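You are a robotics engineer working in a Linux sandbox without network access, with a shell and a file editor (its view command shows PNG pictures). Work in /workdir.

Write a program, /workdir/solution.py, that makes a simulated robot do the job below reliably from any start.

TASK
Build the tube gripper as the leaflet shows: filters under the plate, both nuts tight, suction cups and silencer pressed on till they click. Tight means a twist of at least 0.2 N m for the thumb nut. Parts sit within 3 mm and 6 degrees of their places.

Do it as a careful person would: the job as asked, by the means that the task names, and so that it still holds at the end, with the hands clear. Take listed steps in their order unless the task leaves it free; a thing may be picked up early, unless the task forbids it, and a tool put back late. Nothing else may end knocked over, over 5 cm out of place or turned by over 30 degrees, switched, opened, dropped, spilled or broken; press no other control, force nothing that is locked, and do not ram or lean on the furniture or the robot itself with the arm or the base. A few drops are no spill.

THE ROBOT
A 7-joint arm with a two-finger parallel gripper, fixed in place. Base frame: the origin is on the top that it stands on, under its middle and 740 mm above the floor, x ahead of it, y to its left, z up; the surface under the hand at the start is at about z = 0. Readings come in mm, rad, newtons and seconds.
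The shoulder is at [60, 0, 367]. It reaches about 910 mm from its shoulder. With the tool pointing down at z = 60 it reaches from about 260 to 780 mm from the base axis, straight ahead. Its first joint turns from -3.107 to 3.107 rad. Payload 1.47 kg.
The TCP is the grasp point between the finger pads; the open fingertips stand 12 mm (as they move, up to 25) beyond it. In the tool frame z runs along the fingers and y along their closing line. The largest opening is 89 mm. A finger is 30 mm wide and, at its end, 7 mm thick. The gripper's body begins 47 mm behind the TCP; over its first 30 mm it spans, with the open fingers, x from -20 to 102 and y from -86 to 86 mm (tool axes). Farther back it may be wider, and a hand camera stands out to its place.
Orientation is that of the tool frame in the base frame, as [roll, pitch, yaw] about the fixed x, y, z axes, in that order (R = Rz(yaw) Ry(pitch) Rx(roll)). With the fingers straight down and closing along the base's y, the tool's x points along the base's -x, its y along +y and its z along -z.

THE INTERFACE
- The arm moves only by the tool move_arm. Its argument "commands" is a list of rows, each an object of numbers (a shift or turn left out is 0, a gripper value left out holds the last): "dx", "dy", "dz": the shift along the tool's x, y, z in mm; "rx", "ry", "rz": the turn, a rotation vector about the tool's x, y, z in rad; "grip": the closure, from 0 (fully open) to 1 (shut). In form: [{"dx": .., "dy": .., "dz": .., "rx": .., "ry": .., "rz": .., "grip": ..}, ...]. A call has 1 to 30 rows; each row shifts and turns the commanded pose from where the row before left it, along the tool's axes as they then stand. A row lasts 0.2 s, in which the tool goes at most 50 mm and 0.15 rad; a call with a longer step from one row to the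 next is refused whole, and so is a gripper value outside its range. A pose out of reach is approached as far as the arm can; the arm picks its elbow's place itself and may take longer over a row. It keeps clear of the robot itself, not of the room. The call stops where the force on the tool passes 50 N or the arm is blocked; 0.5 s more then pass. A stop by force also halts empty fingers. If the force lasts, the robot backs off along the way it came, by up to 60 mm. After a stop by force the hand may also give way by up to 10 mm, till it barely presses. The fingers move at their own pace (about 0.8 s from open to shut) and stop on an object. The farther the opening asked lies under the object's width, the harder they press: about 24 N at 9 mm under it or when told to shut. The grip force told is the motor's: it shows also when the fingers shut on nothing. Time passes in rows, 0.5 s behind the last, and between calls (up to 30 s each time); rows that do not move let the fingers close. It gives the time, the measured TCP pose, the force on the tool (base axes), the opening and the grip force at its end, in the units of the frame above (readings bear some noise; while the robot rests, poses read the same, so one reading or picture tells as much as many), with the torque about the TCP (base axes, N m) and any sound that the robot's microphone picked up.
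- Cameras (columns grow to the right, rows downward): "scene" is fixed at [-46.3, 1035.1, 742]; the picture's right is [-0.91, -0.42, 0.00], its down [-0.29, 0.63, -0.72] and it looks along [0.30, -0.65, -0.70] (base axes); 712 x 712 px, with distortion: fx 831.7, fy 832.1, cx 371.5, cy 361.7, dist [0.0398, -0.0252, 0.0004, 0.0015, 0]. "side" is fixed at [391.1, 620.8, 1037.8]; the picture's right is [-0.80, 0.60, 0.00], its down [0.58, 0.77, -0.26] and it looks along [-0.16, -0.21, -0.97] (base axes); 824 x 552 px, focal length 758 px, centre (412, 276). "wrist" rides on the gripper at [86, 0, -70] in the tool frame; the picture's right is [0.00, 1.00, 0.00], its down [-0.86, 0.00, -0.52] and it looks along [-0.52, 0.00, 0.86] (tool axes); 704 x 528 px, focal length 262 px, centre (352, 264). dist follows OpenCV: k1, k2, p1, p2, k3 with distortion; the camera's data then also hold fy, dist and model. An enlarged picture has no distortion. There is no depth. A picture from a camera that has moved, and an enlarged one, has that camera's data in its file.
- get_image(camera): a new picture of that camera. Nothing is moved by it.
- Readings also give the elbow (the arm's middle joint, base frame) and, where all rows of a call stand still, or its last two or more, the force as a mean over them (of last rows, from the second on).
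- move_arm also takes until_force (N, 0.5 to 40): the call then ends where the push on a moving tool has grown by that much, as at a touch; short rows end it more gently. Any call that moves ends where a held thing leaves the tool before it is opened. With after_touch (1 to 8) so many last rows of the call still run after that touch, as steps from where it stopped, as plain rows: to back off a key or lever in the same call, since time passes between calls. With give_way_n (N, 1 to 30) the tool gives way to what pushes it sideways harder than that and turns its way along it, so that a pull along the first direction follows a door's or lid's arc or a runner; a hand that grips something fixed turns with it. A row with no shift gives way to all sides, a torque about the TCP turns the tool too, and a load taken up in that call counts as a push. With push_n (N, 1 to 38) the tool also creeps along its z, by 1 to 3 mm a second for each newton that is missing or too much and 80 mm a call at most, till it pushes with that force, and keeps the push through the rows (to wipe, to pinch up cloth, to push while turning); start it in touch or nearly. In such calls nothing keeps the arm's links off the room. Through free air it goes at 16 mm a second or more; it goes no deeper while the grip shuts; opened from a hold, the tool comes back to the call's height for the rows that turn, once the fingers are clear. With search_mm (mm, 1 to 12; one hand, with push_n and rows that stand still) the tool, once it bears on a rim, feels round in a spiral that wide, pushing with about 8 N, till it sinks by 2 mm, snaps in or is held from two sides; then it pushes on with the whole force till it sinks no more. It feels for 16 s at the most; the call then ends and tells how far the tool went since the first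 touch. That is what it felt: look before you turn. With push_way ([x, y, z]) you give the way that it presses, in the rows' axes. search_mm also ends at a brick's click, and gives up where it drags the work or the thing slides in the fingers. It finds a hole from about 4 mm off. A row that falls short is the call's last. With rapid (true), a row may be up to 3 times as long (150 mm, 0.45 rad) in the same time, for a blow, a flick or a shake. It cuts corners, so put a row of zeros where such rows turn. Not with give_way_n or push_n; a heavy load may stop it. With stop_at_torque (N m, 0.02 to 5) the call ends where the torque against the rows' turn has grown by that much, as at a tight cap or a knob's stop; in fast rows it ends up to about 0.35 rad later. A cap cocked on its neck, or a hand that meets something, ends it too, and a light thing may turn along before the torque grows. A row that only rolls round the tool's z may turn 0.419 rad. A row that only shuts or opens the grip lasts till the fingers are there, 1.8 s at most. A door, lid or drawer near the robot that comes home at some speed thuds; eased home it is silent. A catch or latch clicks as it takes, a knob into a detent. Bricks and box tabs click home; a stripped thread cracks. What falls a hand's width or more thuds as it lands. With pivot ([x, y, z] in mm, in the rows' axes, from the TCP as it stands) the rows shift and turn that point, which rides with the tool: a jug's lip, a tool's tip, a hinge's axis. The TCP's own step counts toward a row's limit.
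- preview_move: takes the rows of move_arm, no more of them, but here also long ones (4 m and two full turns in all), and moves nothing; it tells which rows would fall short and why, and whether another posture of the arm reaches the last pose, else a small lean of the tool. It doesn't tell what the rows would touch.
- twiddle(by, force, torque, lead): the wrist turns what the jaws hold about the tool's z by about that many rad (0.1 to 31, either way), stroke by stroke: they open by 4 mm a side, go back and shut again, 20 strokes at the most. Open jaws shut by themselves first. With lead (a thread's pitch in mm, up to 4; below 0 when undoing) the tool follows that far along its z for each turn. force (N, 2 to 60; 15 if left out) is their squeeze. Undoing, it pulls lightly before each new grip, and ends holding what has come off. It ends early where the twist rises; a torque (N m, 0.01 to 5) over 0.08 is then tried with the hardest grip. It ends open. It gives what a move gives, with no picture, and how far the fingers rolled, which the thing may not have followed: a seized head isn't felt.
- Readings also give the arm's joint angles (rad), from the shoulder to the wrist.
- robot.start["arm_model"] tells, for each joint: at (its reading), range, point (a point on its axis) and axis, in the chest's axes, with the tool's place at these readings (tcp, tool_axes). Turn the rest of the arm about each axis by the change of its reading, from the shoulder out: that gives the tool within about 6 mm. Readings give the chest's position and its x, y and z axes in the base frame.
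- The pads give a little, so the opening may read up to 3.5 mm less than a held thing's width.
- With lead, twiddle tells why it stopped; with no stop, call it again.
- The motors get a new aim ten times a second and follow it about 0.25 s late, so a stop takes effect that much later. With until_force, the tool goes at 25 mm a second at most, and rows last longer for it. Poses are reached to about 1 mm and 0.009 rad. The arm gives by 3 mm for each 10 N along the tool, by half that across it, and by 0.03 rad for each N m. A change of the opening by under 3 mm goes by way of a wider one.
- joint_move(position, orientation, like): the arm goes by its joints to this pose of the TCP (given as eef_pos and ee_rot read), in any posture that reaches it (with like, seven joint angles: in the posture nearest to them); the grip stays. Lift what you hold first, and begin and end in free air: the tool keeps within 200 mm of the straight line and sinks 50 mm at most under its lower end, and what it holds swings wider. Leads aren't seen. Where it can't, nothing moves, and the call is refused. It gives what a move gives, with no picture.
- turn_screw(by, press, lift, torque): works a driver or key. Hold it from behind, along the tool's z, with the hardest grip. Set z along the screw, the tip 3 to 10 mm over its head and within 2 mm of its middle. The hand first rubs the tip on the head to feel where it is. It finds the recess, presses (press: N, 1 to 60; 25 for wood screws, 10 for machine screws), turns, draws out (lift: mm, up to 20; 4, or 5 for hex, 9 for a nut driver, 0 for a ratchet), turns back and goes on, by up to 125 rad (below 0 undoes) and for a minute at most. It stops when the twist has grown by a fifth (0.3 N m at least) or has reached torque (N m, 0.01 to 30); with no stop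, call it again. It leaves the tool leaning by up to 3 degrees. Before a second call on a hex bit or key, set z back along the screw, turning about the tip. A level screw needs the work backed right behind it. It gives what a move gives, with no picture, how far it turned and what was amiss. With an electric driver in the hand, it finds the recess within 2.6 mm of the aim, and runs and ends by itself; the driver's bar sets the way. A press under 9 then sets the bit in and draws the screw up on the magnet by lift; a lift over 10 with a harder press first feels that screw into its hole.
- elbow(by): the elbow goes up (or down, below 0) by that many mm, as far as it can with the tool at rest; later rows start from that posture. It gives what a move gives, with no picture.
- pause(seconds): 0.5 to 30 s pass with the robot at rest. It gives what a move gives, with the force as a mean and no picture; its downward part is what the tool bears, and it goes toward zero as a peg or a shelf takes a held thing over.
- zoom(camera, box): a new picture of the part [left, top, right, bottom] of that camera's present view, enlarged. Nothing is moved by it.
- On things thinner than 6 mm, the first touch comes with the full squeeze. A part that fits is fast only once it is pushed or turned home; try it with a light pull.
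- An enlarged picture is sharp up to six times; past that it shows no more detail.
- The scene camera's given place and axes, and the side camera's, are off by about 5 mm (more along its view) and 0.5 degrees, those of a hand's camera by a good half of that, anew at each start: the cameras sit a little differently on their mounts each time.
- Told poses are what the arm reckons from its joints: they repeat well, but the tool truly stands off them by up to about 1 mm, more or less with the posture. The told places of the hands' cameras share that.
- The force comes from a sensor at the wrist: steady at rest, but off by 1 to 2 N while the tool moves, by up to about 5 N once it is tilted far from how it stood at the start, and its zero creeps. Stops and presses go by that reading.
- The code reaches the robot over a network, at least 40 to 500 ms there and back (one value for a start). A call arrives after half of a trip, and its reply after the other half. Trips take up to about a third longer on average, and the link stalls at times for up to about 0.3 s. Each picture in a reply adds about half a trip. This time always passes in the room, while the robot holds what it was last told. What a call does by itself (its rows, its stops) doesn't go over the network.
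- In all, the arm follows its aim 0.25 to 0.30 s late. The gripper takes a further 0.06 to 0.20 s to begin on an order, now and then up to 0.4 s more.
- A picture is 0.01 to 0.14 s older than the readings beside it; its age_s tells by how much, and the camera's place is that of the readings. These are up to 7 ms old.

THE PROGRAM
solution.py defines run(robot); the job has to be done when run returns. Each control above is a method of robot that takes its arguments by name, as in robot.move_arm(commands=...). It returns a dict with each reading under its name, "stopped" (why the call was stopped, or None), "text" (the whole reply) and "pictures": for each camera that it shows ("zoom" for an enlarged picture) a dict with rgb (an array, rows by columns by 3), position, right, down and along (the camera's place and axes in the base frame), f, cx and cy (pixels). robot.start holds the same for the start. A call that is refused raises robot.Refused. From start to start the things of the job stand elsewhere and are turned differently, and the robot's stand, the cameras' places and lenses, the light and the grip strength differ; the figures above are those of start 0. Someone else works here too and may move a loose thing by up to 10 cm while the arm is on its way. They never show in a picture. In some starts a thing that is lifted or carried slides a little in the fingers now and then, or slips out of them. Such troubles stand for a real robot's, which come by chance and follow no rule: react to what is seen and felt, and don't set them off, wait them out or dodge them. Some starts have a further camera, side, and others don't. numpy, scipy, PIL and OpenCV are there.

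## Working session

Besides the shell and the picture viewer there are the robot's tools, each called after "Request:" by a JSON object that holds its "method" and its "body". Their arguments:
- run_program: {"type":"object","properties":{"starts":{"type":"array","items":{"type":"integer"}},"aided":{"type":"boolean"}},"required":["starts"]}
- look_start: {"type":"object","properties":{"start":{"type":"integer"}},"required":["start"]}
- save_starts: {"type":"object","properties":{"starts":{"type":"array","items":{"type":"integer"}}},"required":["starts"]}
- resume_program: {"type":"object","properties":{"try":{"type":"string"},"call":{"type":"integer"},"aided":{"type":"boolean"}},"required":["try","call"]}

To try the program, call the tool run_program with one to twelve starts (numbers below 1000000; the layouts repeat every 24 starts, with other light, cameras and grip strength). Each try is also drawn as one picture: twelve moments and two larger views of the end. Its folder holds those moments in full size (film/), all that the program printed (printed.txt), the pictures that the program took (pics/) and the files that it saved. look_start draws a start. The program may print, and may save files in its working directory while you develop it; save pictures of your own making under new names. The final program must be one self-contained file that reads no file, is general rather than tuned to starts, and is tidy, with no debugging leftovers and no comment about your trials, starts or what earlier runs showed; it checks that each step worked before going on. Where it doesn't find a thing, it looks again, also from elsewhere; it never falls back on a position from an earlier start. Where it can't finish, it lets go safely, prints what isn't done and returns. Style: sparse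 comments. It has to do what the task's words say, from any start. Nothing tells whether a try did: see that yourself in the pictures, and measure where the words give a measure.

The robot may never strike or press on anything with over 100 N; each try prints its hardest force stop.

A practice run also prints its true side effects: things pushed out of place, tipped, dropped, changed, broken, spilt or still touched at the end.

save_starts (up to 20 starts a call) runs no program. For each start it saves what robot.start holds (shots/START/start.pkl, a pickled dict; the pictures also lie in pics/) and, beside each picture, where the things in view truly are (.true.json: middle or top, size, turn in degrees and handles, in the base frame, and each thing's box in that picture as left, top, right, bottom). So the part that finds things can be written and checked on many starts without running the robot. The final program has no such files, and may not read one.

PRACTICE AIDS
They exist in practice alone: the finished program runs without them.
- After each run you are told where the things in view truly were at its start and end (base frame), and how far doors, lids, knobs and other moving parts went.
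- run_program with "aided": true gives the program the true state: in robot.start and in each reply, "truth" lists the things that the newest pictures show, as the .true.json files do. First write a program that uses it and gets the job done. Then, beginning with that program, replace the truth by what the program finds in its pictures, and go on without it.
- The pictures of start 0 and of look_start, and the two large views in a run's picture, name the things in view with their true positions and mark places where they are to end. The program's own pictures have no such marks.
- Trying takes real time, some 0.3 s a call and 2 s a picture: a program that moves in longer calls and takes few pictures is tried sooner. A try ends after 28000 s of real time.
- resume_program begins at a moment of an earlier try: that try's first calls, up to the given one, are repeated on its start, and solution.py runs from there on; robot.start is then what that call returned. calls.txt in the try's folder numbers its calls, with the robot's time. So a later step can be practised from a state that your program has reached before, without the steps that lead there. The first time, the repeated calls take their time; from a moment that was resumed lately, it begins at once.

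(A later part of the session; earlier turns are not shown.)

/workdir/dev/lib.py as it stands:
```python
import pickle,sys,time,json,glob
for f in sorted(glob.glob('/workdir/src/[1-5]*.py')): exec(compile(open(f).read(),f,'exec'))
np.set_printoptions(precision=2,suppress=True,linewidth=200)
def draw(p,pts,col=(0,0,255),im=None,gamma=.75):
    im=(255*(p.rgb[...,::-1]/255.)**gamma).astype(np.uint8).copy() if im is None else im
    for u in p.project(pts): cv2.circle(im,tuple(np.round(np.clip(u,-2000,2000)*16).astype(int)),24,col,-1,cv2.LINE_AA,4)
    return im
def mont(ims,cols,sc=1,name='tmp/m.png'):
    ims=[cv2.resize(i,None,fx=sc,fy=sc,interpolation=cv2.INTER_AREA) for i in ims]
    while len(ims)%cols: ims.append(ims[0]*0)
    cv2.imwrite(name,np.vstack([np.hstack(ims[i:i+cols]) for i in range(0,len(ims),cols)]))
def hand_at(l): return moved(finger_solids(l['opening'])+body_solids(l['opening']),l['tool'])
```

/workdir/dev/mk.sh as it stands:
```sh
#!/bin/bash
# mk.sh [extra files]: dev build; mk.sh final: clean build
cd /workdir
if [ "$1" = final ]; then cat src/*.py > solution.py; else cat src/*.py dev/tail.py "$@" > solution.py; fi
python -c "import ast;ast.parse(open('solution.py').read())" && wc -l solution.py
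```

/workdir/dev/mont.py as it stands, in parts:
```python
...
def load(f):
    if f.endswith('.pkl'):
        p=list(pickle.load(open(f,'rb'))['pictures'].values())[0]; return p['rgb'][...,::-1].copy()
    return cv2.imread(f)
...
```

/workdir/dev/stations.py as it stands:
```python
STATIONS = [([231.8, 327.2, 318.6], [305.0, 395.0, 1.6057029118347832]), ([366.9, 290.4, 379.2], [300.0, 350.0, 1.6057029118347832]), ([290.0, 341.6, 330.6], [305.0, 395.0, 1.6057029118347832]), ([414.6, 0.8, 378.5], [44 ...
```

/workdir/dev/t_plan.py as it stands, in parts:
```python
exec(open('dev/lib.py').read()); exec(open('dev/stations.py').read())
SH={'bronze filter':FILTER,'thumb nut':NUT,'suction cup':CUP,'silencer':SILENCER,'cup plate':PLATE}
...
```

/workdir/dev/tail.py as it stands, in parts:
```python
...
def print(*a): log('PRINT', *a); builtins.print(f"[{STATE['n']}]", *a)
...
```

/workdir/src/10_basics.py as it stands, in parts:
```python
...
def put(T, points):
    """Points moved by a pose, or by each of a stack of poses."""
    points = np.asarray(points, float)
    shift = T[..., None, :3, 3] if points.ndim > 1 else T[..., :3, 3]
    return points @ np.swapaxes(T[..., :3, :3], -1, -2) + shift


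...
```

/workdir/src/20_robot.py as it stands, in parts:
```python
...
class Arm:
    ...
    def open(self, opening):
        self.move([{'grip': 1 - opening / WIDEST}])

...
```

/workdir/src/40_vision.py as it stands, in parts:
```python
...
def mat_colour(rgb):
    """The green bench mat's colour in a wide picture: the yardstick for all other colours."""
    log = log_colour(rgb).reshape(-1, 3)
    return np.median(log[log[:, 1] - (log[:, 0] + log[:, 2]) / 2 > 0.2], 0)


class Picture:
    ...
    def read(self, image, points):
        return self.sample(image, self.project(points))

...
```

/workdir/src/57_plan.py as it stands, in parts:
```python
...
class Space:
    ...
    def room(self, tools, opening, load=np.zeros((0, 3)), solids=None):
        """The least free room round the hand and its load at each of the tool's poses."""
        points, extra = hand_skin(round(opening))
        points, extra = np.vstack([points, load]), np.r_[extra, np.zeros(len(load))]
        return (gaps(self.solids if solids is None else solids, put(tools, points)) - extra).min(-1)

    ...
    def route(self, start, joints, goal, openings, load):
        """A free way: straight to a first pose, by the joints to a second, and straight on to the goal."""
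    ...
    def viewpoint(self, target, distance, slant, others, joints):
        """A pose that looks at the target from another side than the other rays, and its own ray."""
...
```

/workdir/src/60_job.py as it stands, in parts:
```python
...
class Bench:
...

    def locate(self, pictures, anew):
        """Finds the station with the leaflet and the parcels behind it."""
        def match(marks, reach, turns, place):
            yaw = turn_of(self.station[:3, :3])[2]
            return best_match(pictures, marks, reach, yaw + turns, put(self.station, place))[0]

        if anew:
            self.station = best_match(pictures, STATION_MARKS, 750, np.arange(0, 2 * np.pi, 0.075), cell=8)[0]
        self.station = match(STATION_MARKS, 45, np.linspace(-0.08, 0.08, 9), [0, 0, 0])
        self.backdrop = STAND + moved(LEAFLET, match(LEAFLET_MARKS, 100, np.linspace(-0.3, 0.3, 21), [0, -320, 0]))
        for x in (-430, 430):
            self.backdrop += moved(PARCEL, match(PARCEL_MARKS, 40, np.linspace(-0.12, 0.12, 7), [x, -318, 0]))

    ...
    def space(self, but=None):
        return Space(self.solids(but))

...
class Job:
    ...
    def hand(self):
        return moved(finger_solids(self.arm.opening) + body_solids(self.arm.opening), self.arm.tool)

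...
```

Request:
{"method": "run_program", "body": {"starts": [24,28], "aided": true}}

```text
start 24: the program ran to its end; ended at 0 s after 0 calls; force stops 0; side effects: none; picture: runs/018_start24/film.png
truly, at the start (base frame, mm): bronze filter middle [434.0, 477.0, 11.0], turned 5.0 degrees; bronze filter middle [191.0, 399.0, 11.0], turned 109.0 degrees; bronze filter middle [312.0, 585.0, 11.0], turned 30.0 degrees; cup plate middle [185.0, 590.0, 14.0], turned -67.0 degrees; thumb nut middle [473.0, 164.0, 8.0], turned -17.0 degrees; thumb nut middle [450.0, 98.0, 8.0], turned 109.0 degrees; suction cup middle [406.0, 333.0, 13.0], turned -175.0 degrees; suction cup middle [352.0, 387.0, 21.0], turned -61.0 degrees; suction cup middle [443.0, 251.0, 13.0], turned -7.0 degrees; suction cup middle [342.0, 186.0, 19.0], turned 83.0 degrees; suction cup middle [375.0, 503.0, 13.0], turned 122.0 degrees; suction cup middle [205.0, 245.0, 13.0], turned -19.0 degrees; silencer middle [371.0, 286.0, 21.0], turned 35.0 degrees; leaflet middle [615.0, 374.0, 133.0], turned -87.0 degrees
truly, at the end (base frame, mm): bronze filter middle [434.0, 477.0, 11.0], turned 5.0 degrees; bronze filter middle [191.0, 399.0, 11.0], turned 109.0 degrees; bronze filter middle [312.0, 585.0, 11.0], turned 30.0 degrees; cup plate middle [185.0, 590.0, 14.0], turned -67.0 degrees; thumb nut middle [473.0, 164.0, 8.0], turned -17.0 degrees; thumb nut middle [450.0, 98.0, 8.0], turned 109.0 degrees; suction cup middle [406.0, 333.0, 13.0], turned -175.0 degrees; suction cup middle [352.0, 387.0, 21.0], turned -61.0 degrees; suction cup middle [443.0, 251.0, 13.0], turned -7.0 degrees; suction cup middle [342.0, 186.0, 19.0], turned 83.0 degrees; suction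 cup middle [375.0, 503.0, 13.0], turned 122.0 degrees; suction cup middle [205.0, 245.0, 13.0], turned -19.0 degrees; silencer middle [371.0, 286.0, 21.0], turned 35.0 degrees; leaflet middle [615.0, 374.0, 133.0], turned -87.0 degrees
t_bearings
    wide = self.wide_views(0)
  File "solution.py", line 1143, in wide_views
    return self.views(put(self.bench.station, [x, y, 56]), 3, 330, 0.5)
           ~~~~~~~~~~^^^^^^^^^^^^^^^^^^^^^^^^^^^^^^^^^^^^^^^^^^^^^^^^^^
  File "solution.py", line 1136, in views
    tool, ray = self.bench.space().viewpoint(target, distance, slant, rays, self.arm.joints)
                ~~~~~~~~~~~~~~~~~~~~~~~~~~~~^^^^^^^^^^^^^^^^^^^^^^^^^^^^^^^^^^^^^^^^^^^^^^^^
  File "solution.py", line 957, in viewpoint
    raise Trouble('no free place to look from')
<run_path>.Trouble: no free place to look from

done 0 sim 0

start 28: the program ran to its end; ended at 0 s after 0 calls; force stops 0; side effects: none; picture: runs/018_start28/film.png
truly, at the start (base frame, mm): bronze filter middle [325.0, 378.0, 11.0], turned -109.0 degrees; bronze filter middle [323.0, 164.0, 11.0], turned 148.0 degrees; bronze filter middle [373.0, 359.0, 11.0], turned 28.0 degrees; cup plate middle [84.0, 376.0, 31.0], turned 168.0 degrees; thumb nut middle [522.0, 300.0, 8.0], turned -100.0 degrees; thumb nut middle [625.0, 373.0, 8.0], turned 57.0 degrees; suction cup middle [413.0, 300.0, 21.0], turned -15.0 degrees; suction cup middle [372.0, 154.0, 13.0], turned -9.0 degrees; suction cup middle [543.0, 120.0, 13.0], turned 161.0 degrees; suction cup middle [588.0, 170.0, 13.0], turned -25.0 degrees; suction cup middle [710.0, 439.0, 13.0], turned 108.0 degrees; suction cup middle [475.0, 171.0, 13.0], turned -28.0 degrees; silencer middle [427.0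, 353.0, 21.0], turned 149.0 degrees; leaflet middle [382.0, 569.0, 133.0], turned -5.0 degrees
truly, at the end (base frame, mm): bronze filter middle [325.0, 378.0, 11.0], turned -109.0 degrees; bronze filter middle [323.0, 164.0, 11.0], turned 148.0 degrees; bronze filter middle [373.0, 359.0, 11.0], turned 28.0 degrees; cup plate middle [84.0, 376.0, 31.0], turned 168.0 degrees; thumb nut middle [522.0, 300.0, 8.0], turned -100.0 degrees; thumb nut middle [625.0, 373.0, 8.0], turned 57.0 degrees; suction cup middle [413.0, 300.0, 21.0], turned -15.0 degrees; suction cup middle [372.0, 154.0, 13.0], turned -9.0 degrees; suction cup middle [543.0, 120.0, 13.0], turned 161.0 degrees; suction cup middle [588.0, 170.0, 13.0], turned -25.0 degrees; suction cup middle [710.0, 439.0, 13.0], turned 108.0 degrees; suction cup middle [475.0, 171.0, 13.0], turned -28.0 degrees; silencer middle [427.0, 353.0, 21.0], turned 149.0 degrees; leaflet middle [382.0, 569.0, 133.0], turned -5.0 degrees
t_bearings
    wide = self.wide_views(0)
  File "solution.py", line 1143, in wide_views
    return self.views(put(self.bench.station, [x, y, 56]), 3, 330, 0.5)
           ~~~~~~~~~~^^^^^^^^^^^^^^^^^^^^^^^^^^^^^^^^^^^^^^^^^^^^^^^^^^
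  File "solution.py", line 1136, in views
    tool, ray = self.bench.space().viewpoint(target, distance, slant, rays, self.arm.joints)
                ~~~~~~~~~~~~~~~~~~~~~~~~~~~~^^^^^^^^^^^^^^^^^^^^^^^^^^^^^^^^^^^^^^^^^^^^^^^^
  File "solution.py", line 957, in viewpoint
    raise Trouble('no free place to look from')
<run_path>.Trouble: no free place to look from

done 0 sim 0
```

```bash
cd /workdir && wc -l src/* && sed -i 's/put(tools, points)) - extra).min(-1)/put(tools, points), 32) - extra).min(-1)/' src/57_plan.py && python - <<'E'
exec(open('dev/lib.py').read()); exec(open('src/60_job.py').read())
exec(open('dev/stations.py').read())
for n in range(0,24,2):
    st=pickle.load(open(f'shots/{n}/start.pkl','rb'))
    class R: start=st
    j=Job(R); b=j.bench; t=time.time()
    pics=[Picture(d,mat_colour(d['rgb']),j.hand()) for d in st['pictures'].values()]
    b.locate(pics,True); t1=time.time()
    tool,ray=b.space().viewpoint(put(b.station,[0,20,56]),330,.5,[],j.arm.joints); t2=time.time()
    r=b.space().route(j.arm.tool,j.arm.joints,tool,(88,88),np.zeros((0,3)))
    print(n,b.station[:2,3]-STATIONS[n][1][:2],round(t1-t,1),round(t2-t1,1),round(time.time()-t2,1),(r[0]-j.arm.tool)[:3,3],len(r[1]),(r[2]-tool)[:3,3],r[1][-1]-r[1][0])
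E
```

```text
  183 src/10_basics.py
  167 src/20_robot.py
  115 src/30_bench.py
  128 src/40_vision.py
  176 src/50_fit.py
   79 src/55_spot.py
  170 src/57_plan.py
  379 src/60_job.py
 1397 total
0 [-1.  2.] 1.9 0.0 0.0 [0. 0. 0.] 2 [0. 0. 0.] [ 0.13  0.3  -0.13 -0.25 -0.05 -0.05  0.39]
2 [4. 5.] 2.3 0.0 0.0 [0. 0. 0.] 2 [0. 0. 0.] [ 0.21 -0.24 -0.1   0.44 -0.04 -0.5   0.5 ]
4 [ 5. -4.] 2.2 0.0 0.0 [0. 0. 0.] 2 [0. 0. 0.] [-1.    0.8   1.21 -0.64  0.52  0.36  1.13]
6 [1. 9.] 2.3 0.0 0.0 [0. 0. 0.] 2 [0. 0. 0.] [-1.09  1.32  1.35 -0.63  0.69  0.1   1.33]
8 [4. 1.] 2.2 0.0 0.0 [0. 0. 0.] 2 [0. 0. 0.] [-0.58  0.39 -0.1  -0.41  0.01  0.32  0.71]
10 [-4.  1.] 2.4 0.0 0.0 [0. 0. 0.] 2 [0. 0. 0.] [ 0.11  0.26  0.06 -0.35 -0.01  0.39 -0.32]
12 [-1. -1.] 2.4 0.0 0.0 [0. 0. 0.] 2 [0. 0. 0.] [ 0.18  0.18 -0.23 -0.03 -0.12 -0.14 -0.7 ]
14 [-9.  2.] 2.2 0.0 0.0 [0. 0. 0.] 2 [0. 0. 0.] [-2.04 -0.68  1.99 -0.6  -0.95 -0.14 -1.13]
16 [4. 4.] 2.1 0.0 0.0 [0. 0. 0.] 2 [0. 0. 0.] [ 0.37 -0.33 -0.13  0.48  0.   -0.15  0.72]
18 [-1.  4.] 2.4 0.0 0.0 [0. 0. 0.] 2 [0. 0. 0.] [-0.67  0.39 -0.1  -0.32 -0.01  0.24  0.15]
20 [ 4. -1.] 2.2 0.0 0.0 [0. 0. 0.] 2 [0. 0. 0.] [-0.64  0.92  1.09 -0.38  0.64  0.04  1.07]
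22 [4. 1.] 2.0 0.0 0.0 [0. 0. 0.] 2 [0. 0. 0.] [ 0.47 -0.21  0.01  0.2   0.    0.02 -0.82]
```

```bash
cd /workdir && dev/mk.sh
```

```text
1475 solution.py
```

Request:
{"method": "run_program", "body": {"starts": [24,28,38], "aided": true}}

```text
start 24: the program ran to its end; ended at 170 s after 104 calls; force stops 0; side effects: gripper plate is still touched; picture: runs/019_start24/film.png
truly, at the start (base frame, mm): bronze filter middle [434.0, 477.0, 11.0], turned 5.0 degrees; bronze filter middle [191.0, 399.0, 11.0], turned 109.0 degrees; bronze filter middle [312.0, 585.0, 11.0], turned 30.0 degrees; cup plate middle [185.0, 590.0, 14.0], turned -67.0 degrees; thumb nut middle [473.0, 164.0, 8.0], turned -17.0 degrees; thumb nut middle [450.0, 98.0, 8.0], turned 109.0 degrees; suction cup middle [406.0, 333.0, 13.0], turned -175.0 degrees; suction cup middle [352.0, 387.0, 21.0], turned -61.0 degrees; suction cup middle [443.0, 251.0, 13.0], turned -7.0 degrees; suction cup middle [342.0, 186.0, 19.0], turned 83.0 degrees; suction cup middle [375.0, 503.0, 13.0], turned 122.0 degrees; suction cup middle [205.0, 245.0, 13.0], turned -19.0 degrees; silencer middle [371.0, 286.0, 21.0], turned 35.0 degrees; leaflet middle [615.0, 374.0, 133.0], turned -87.0 degrees
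truly, at the end (base frame, mm): bronze filter middle [305.0, 400.0, 51.0], turned 4.0 degrees; bronze filter middle [305.0, 450.0, 51.0], turned 93.0 degrees; bronze filter middle [304.0, 351.0, 51.0], turned 32.0 degrees; cup plate middle [306.0, 399.0, 153.0], turned -90.0 degrees; thumb nut middle [473.0, 164.0, 8.0], turned -17.0 degrees; thumb nut middle [450.0, 98.0, 8.0], turned 109.0 degrees; suction cup middle [406.0, 333.0, 13.0], turned -175.0 degrees; suction cup middle [352.0, 387.0, 21.0], turned -61.0 degrees; suction cup middle [443.0, 251.0, 13.0], turned -7.0 degrees; suction cup middle [342.0, 186.0, 19.0], turned 83.0 degrees; suction cup middle [375.0, 503.0, 13.0], turned 122.0 degrees; suction cup middle [205.0, 245.0, 13.0], turned -19.0 degrees; silencer middle [371.0, 286.0, 21.0], turned 35.0 degrees; leaflet middle [615.0, 374.0, 133.0], turned -87.0 degrees
[103] Trying again: the cup plate cannot be put down as it is held.
se))
    ~~~~~~~~~~~~~^^^^^^^^^^^^^^^^^^^^^^^^^^^^^^^^^^^^^^^^^^^^^^^^^^^^^^^^^^^^^^
  File "solution.py", line 1431, in g
    try: r = f(*a, **k)
             ~^^^^^^^^^
  File "solution.py", line 1283, in put_down
    tool, opening = self.hover(goals, 35)
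                    ~~~~~~~~~~^^^^^^^^^^^
  File "solution.py", line 1268, in hover
    tool, opening = choose(0.05)
                    ~~~~~~^^^^^^
  File "solution.py", line 1265, in choose
    raise Trouble(f'the {self.held.shape.name} cannot be put down as it is held')
<run_path>.Trouble: the cup plate cannot be put down as it is held

done 3 sim 170.1

start 28: the program ran to its end; ended at 298 s after 141 calls; force stops 0; side effects: none; picture: runs/019_start28/film.png
truly, at the start (base frame, mm): bronze filter middle [325.0, 378.0, 11.0], turned -109.0 degrees; bronze filter middle [323.0, 164.0, 11.0], turned 148.0 degrees; bronze filter middle [373.0, 359.0, 11.0], turned 28.0 degrees; cup plate middle [84.0, 376.0, 31.0], turned 168.0 degrees; thumb nut middle [522.0, 300.0, 8.0], turned -100.0 degrees; thumb nut middle [625.0, 373.0, 8.0], turned 57.0 degrees; suction cup middle [413.0, 300.0, 21.0], turned -15.0 degrees; suction cup middle [372.0, 154.0, 13.0], turned -9.0 degrees; suction cup middle [543.0, 120.0, 13.0], turned 161.0 degrees; suction cup middle [588.0, 170.0, 13.0], turned -25.0 degrees; suction cup middle [710.0, 439.0, 13.0], turned 108.0 degrees; suction cup middle [475.0, 171.0, 13.0], turned -28.0 degrees; silencer middle [427.0, 353.0, 21.0], turned 149.0 degrees; leaflet middle [382.0, 569.0, 133.0], turned -5.0 degrees
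truly, at the end (base frame, mm): bronze filter middle [400.0, 255.0, 51.0], turned -109.0 degrees; bronze filter middle [350.0, 255.0, 51.0], turned 146.0 degrees; bronze filter middle [450.0, 255.0, 51.0], turned 19.0 degrees; cup plate middle [84.0, 376.0, 31.0], turned 168.0 degrees; thumb nut middle [522.0, 300.0, 8.0], turned -100.0 degrees; thumb nut middle [625.0, 373.0, 8.0], turned 57.0 degrees; suction cup middle [413.0, 300.0, 21.0], turned -15.0 degrees; suction cup middle [372.0, 154.0, 13.0], turned -9.0 degrees; suction cup middle [543.0, 120.0, 13.0], turned 161.0 degrees; suction cup middle [588.0, 170.0, 13.0], turned -25.0 degrees; suction cup middle [710.0, 439.0, 13.0], turned 108.0 degrees; suction cup middle [475.0, 171.0, 13.0], turned -28.0 degrees; silencer middle [427.0, 353.0, 21.0], turned 149.0 degrees; leaflet middle [382.0, 569.0, 133.0], turned -5.0 degrees; taped parcel middle [-30.0, 575.0, 35.0], turned -2.0 degrees
[97] Trying again: the cup plate cannot be gripped where it is.
[103] Trying again: the cup plate cannot be gripped where it is.
[109] Trying again: the cup plate cannot be gripped where it is.
[115] Trying again: the cup plate cannot be gripped where it is.
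[121] Trying again: the cup plate cannot be gripped where it is.
[127] Trying again: the cup plate cannot be gripped where it is.
[133] Trying again: the cup plate cannot be gripped where it is.
[139] Trying again: the cup plate cannot be gripped where it is.
Traceback (most recent call last):
  File "solution.py", line 1470, in run
    try: _run(Spy(robot))
         ~~~~^^^^^^^^^^^^
  File "solution.py", line 1397, in run
    Job(robot).build()
    ~~~~~~~~~~~~~~~~^^
  File "solution.py", line 1392, in build
    self.fill(seat)
    ~~~~~~~~~^^^^^^
  File "solution.py", line 1431, in g
    try: r = f(*a, **k)
             ~^^^^^^^^^
  File "solution.py", line 1387, in fill
    raise Trouble(f'the {seat.shape.name} could not be fitted')
<run_path>.Trouble: the cup plate could not be fitted

done 3 sim 297.5

start 38: the program ran to its end; ended at 828 s after 315 calls; force stops 0; side effects: gripper cup2 is still touched; picture: runs/019_start38/film.png
truly, at the start (base frame, mm): bronze filter middle [746.0, 12.0, 11.0], turned 35.0 degrees; bronze filter middle [446.0, -118.0, 11.0], turned 54.0 degrees; bronze filter middle [478.0, -69.0, 11.0], turned 107.0 degrees; cup plate middle [769.0, -279.0, 32.0], turned -19.0 degrees; thumb nut middle [386.0, -63.0, 8.0], turned 77.0 degrees; thumb nut middle [387.0, -375.0, 8.0], turned 37.0 degrees; suction cup middle [294.0, -59.0, 13.0], turned 142.0 degrees; suction cup middle [517.0, -303.0, 13.0], turned -48.0 degrees; suction cup middle [357.0, -127.0, 13.0], turned -75.0 degrees; suction cup middle [46.0, -175.0, 13.0], turned -3.0 degrees; suction cup middle [216.0, -223.0, 19.0], turned -59.0 degrees; suction cup middle [303.0, -357.0, 13.0], turned 25.0 degrees; silencer middle [324.0, -267.0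, 21.0], turned -78.0 degrees; leaflet middle [422.0, -529.0, 133.0], turned 176.0 degrees; taped parcel middle [20.0, -525.0, 28.0], turned -178.0 degrees
truly, at the end (base frame, mm): bronze filter middle [500.0, -205.0, 51.0], turned 34.0 degrees; bronze filter middle [400.0, -205.0, 51.0], turned 47.0 degrees; bronze filter middle [449.0, -205.0, 51.0], turned 79.0 degrees; cup plate middle [451.0, -205.0, 68.0], turned 0.0 degrees; thumb nut middle [350.0, -205.0, 75.0], turned 51.0 degrees; thumb nut middle [550.0, -205.0, 75.0], turned 15.0 degrees; suction cup middle [451.0, -222.0, 86.0], turned -156.0 degrees; suction cup middle [501.0, -222.0, 86.0], turned -44.0 degrees; suction cup middle [352.0, -122.0, 177.0], turned -76.0 degrees; suction cup middle [401.0, -189.0, 86.0], turned -4.0 degrees; suction cup middle [451.0, -188.0, 86.0], turned -134.0 degrees; suction cup middle [401.0, -223.0, 86.0], turned 70.0 degrees; silencer middle [324.0, -267.0, 21.0], turned -78.0 degrees; leaflet middle [422.0, -529.0, 133.0], turned 176.0 degrees
[312] Trying again: it found no way there; nothing moved.
 self.note(self.robot.joint_move(position=tool[:3, 3].tolist(), orientation=orientation.tolist(), like=like.tolist()))
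              ~~~~~~~~~~~~~~~~~~~~~^^^^^^^^^^^^^^^^^^^^^^^^^^^^^^^^^^^^^^^^^^^^^^^^^^^^^^^^^^^^^^^^^^^^^^^^^^^^^^^^^^^^^
  File "solution.py", line 1452, in call
    try: r = getattr(self.r, name)(**k)
             ~~~~~~~~~~~~~~~~~~~~~^^^^^
           ~~~~~~~~~~~~^^
Refused: it found no way there; nothing moved

done 11 sim 827.4
```

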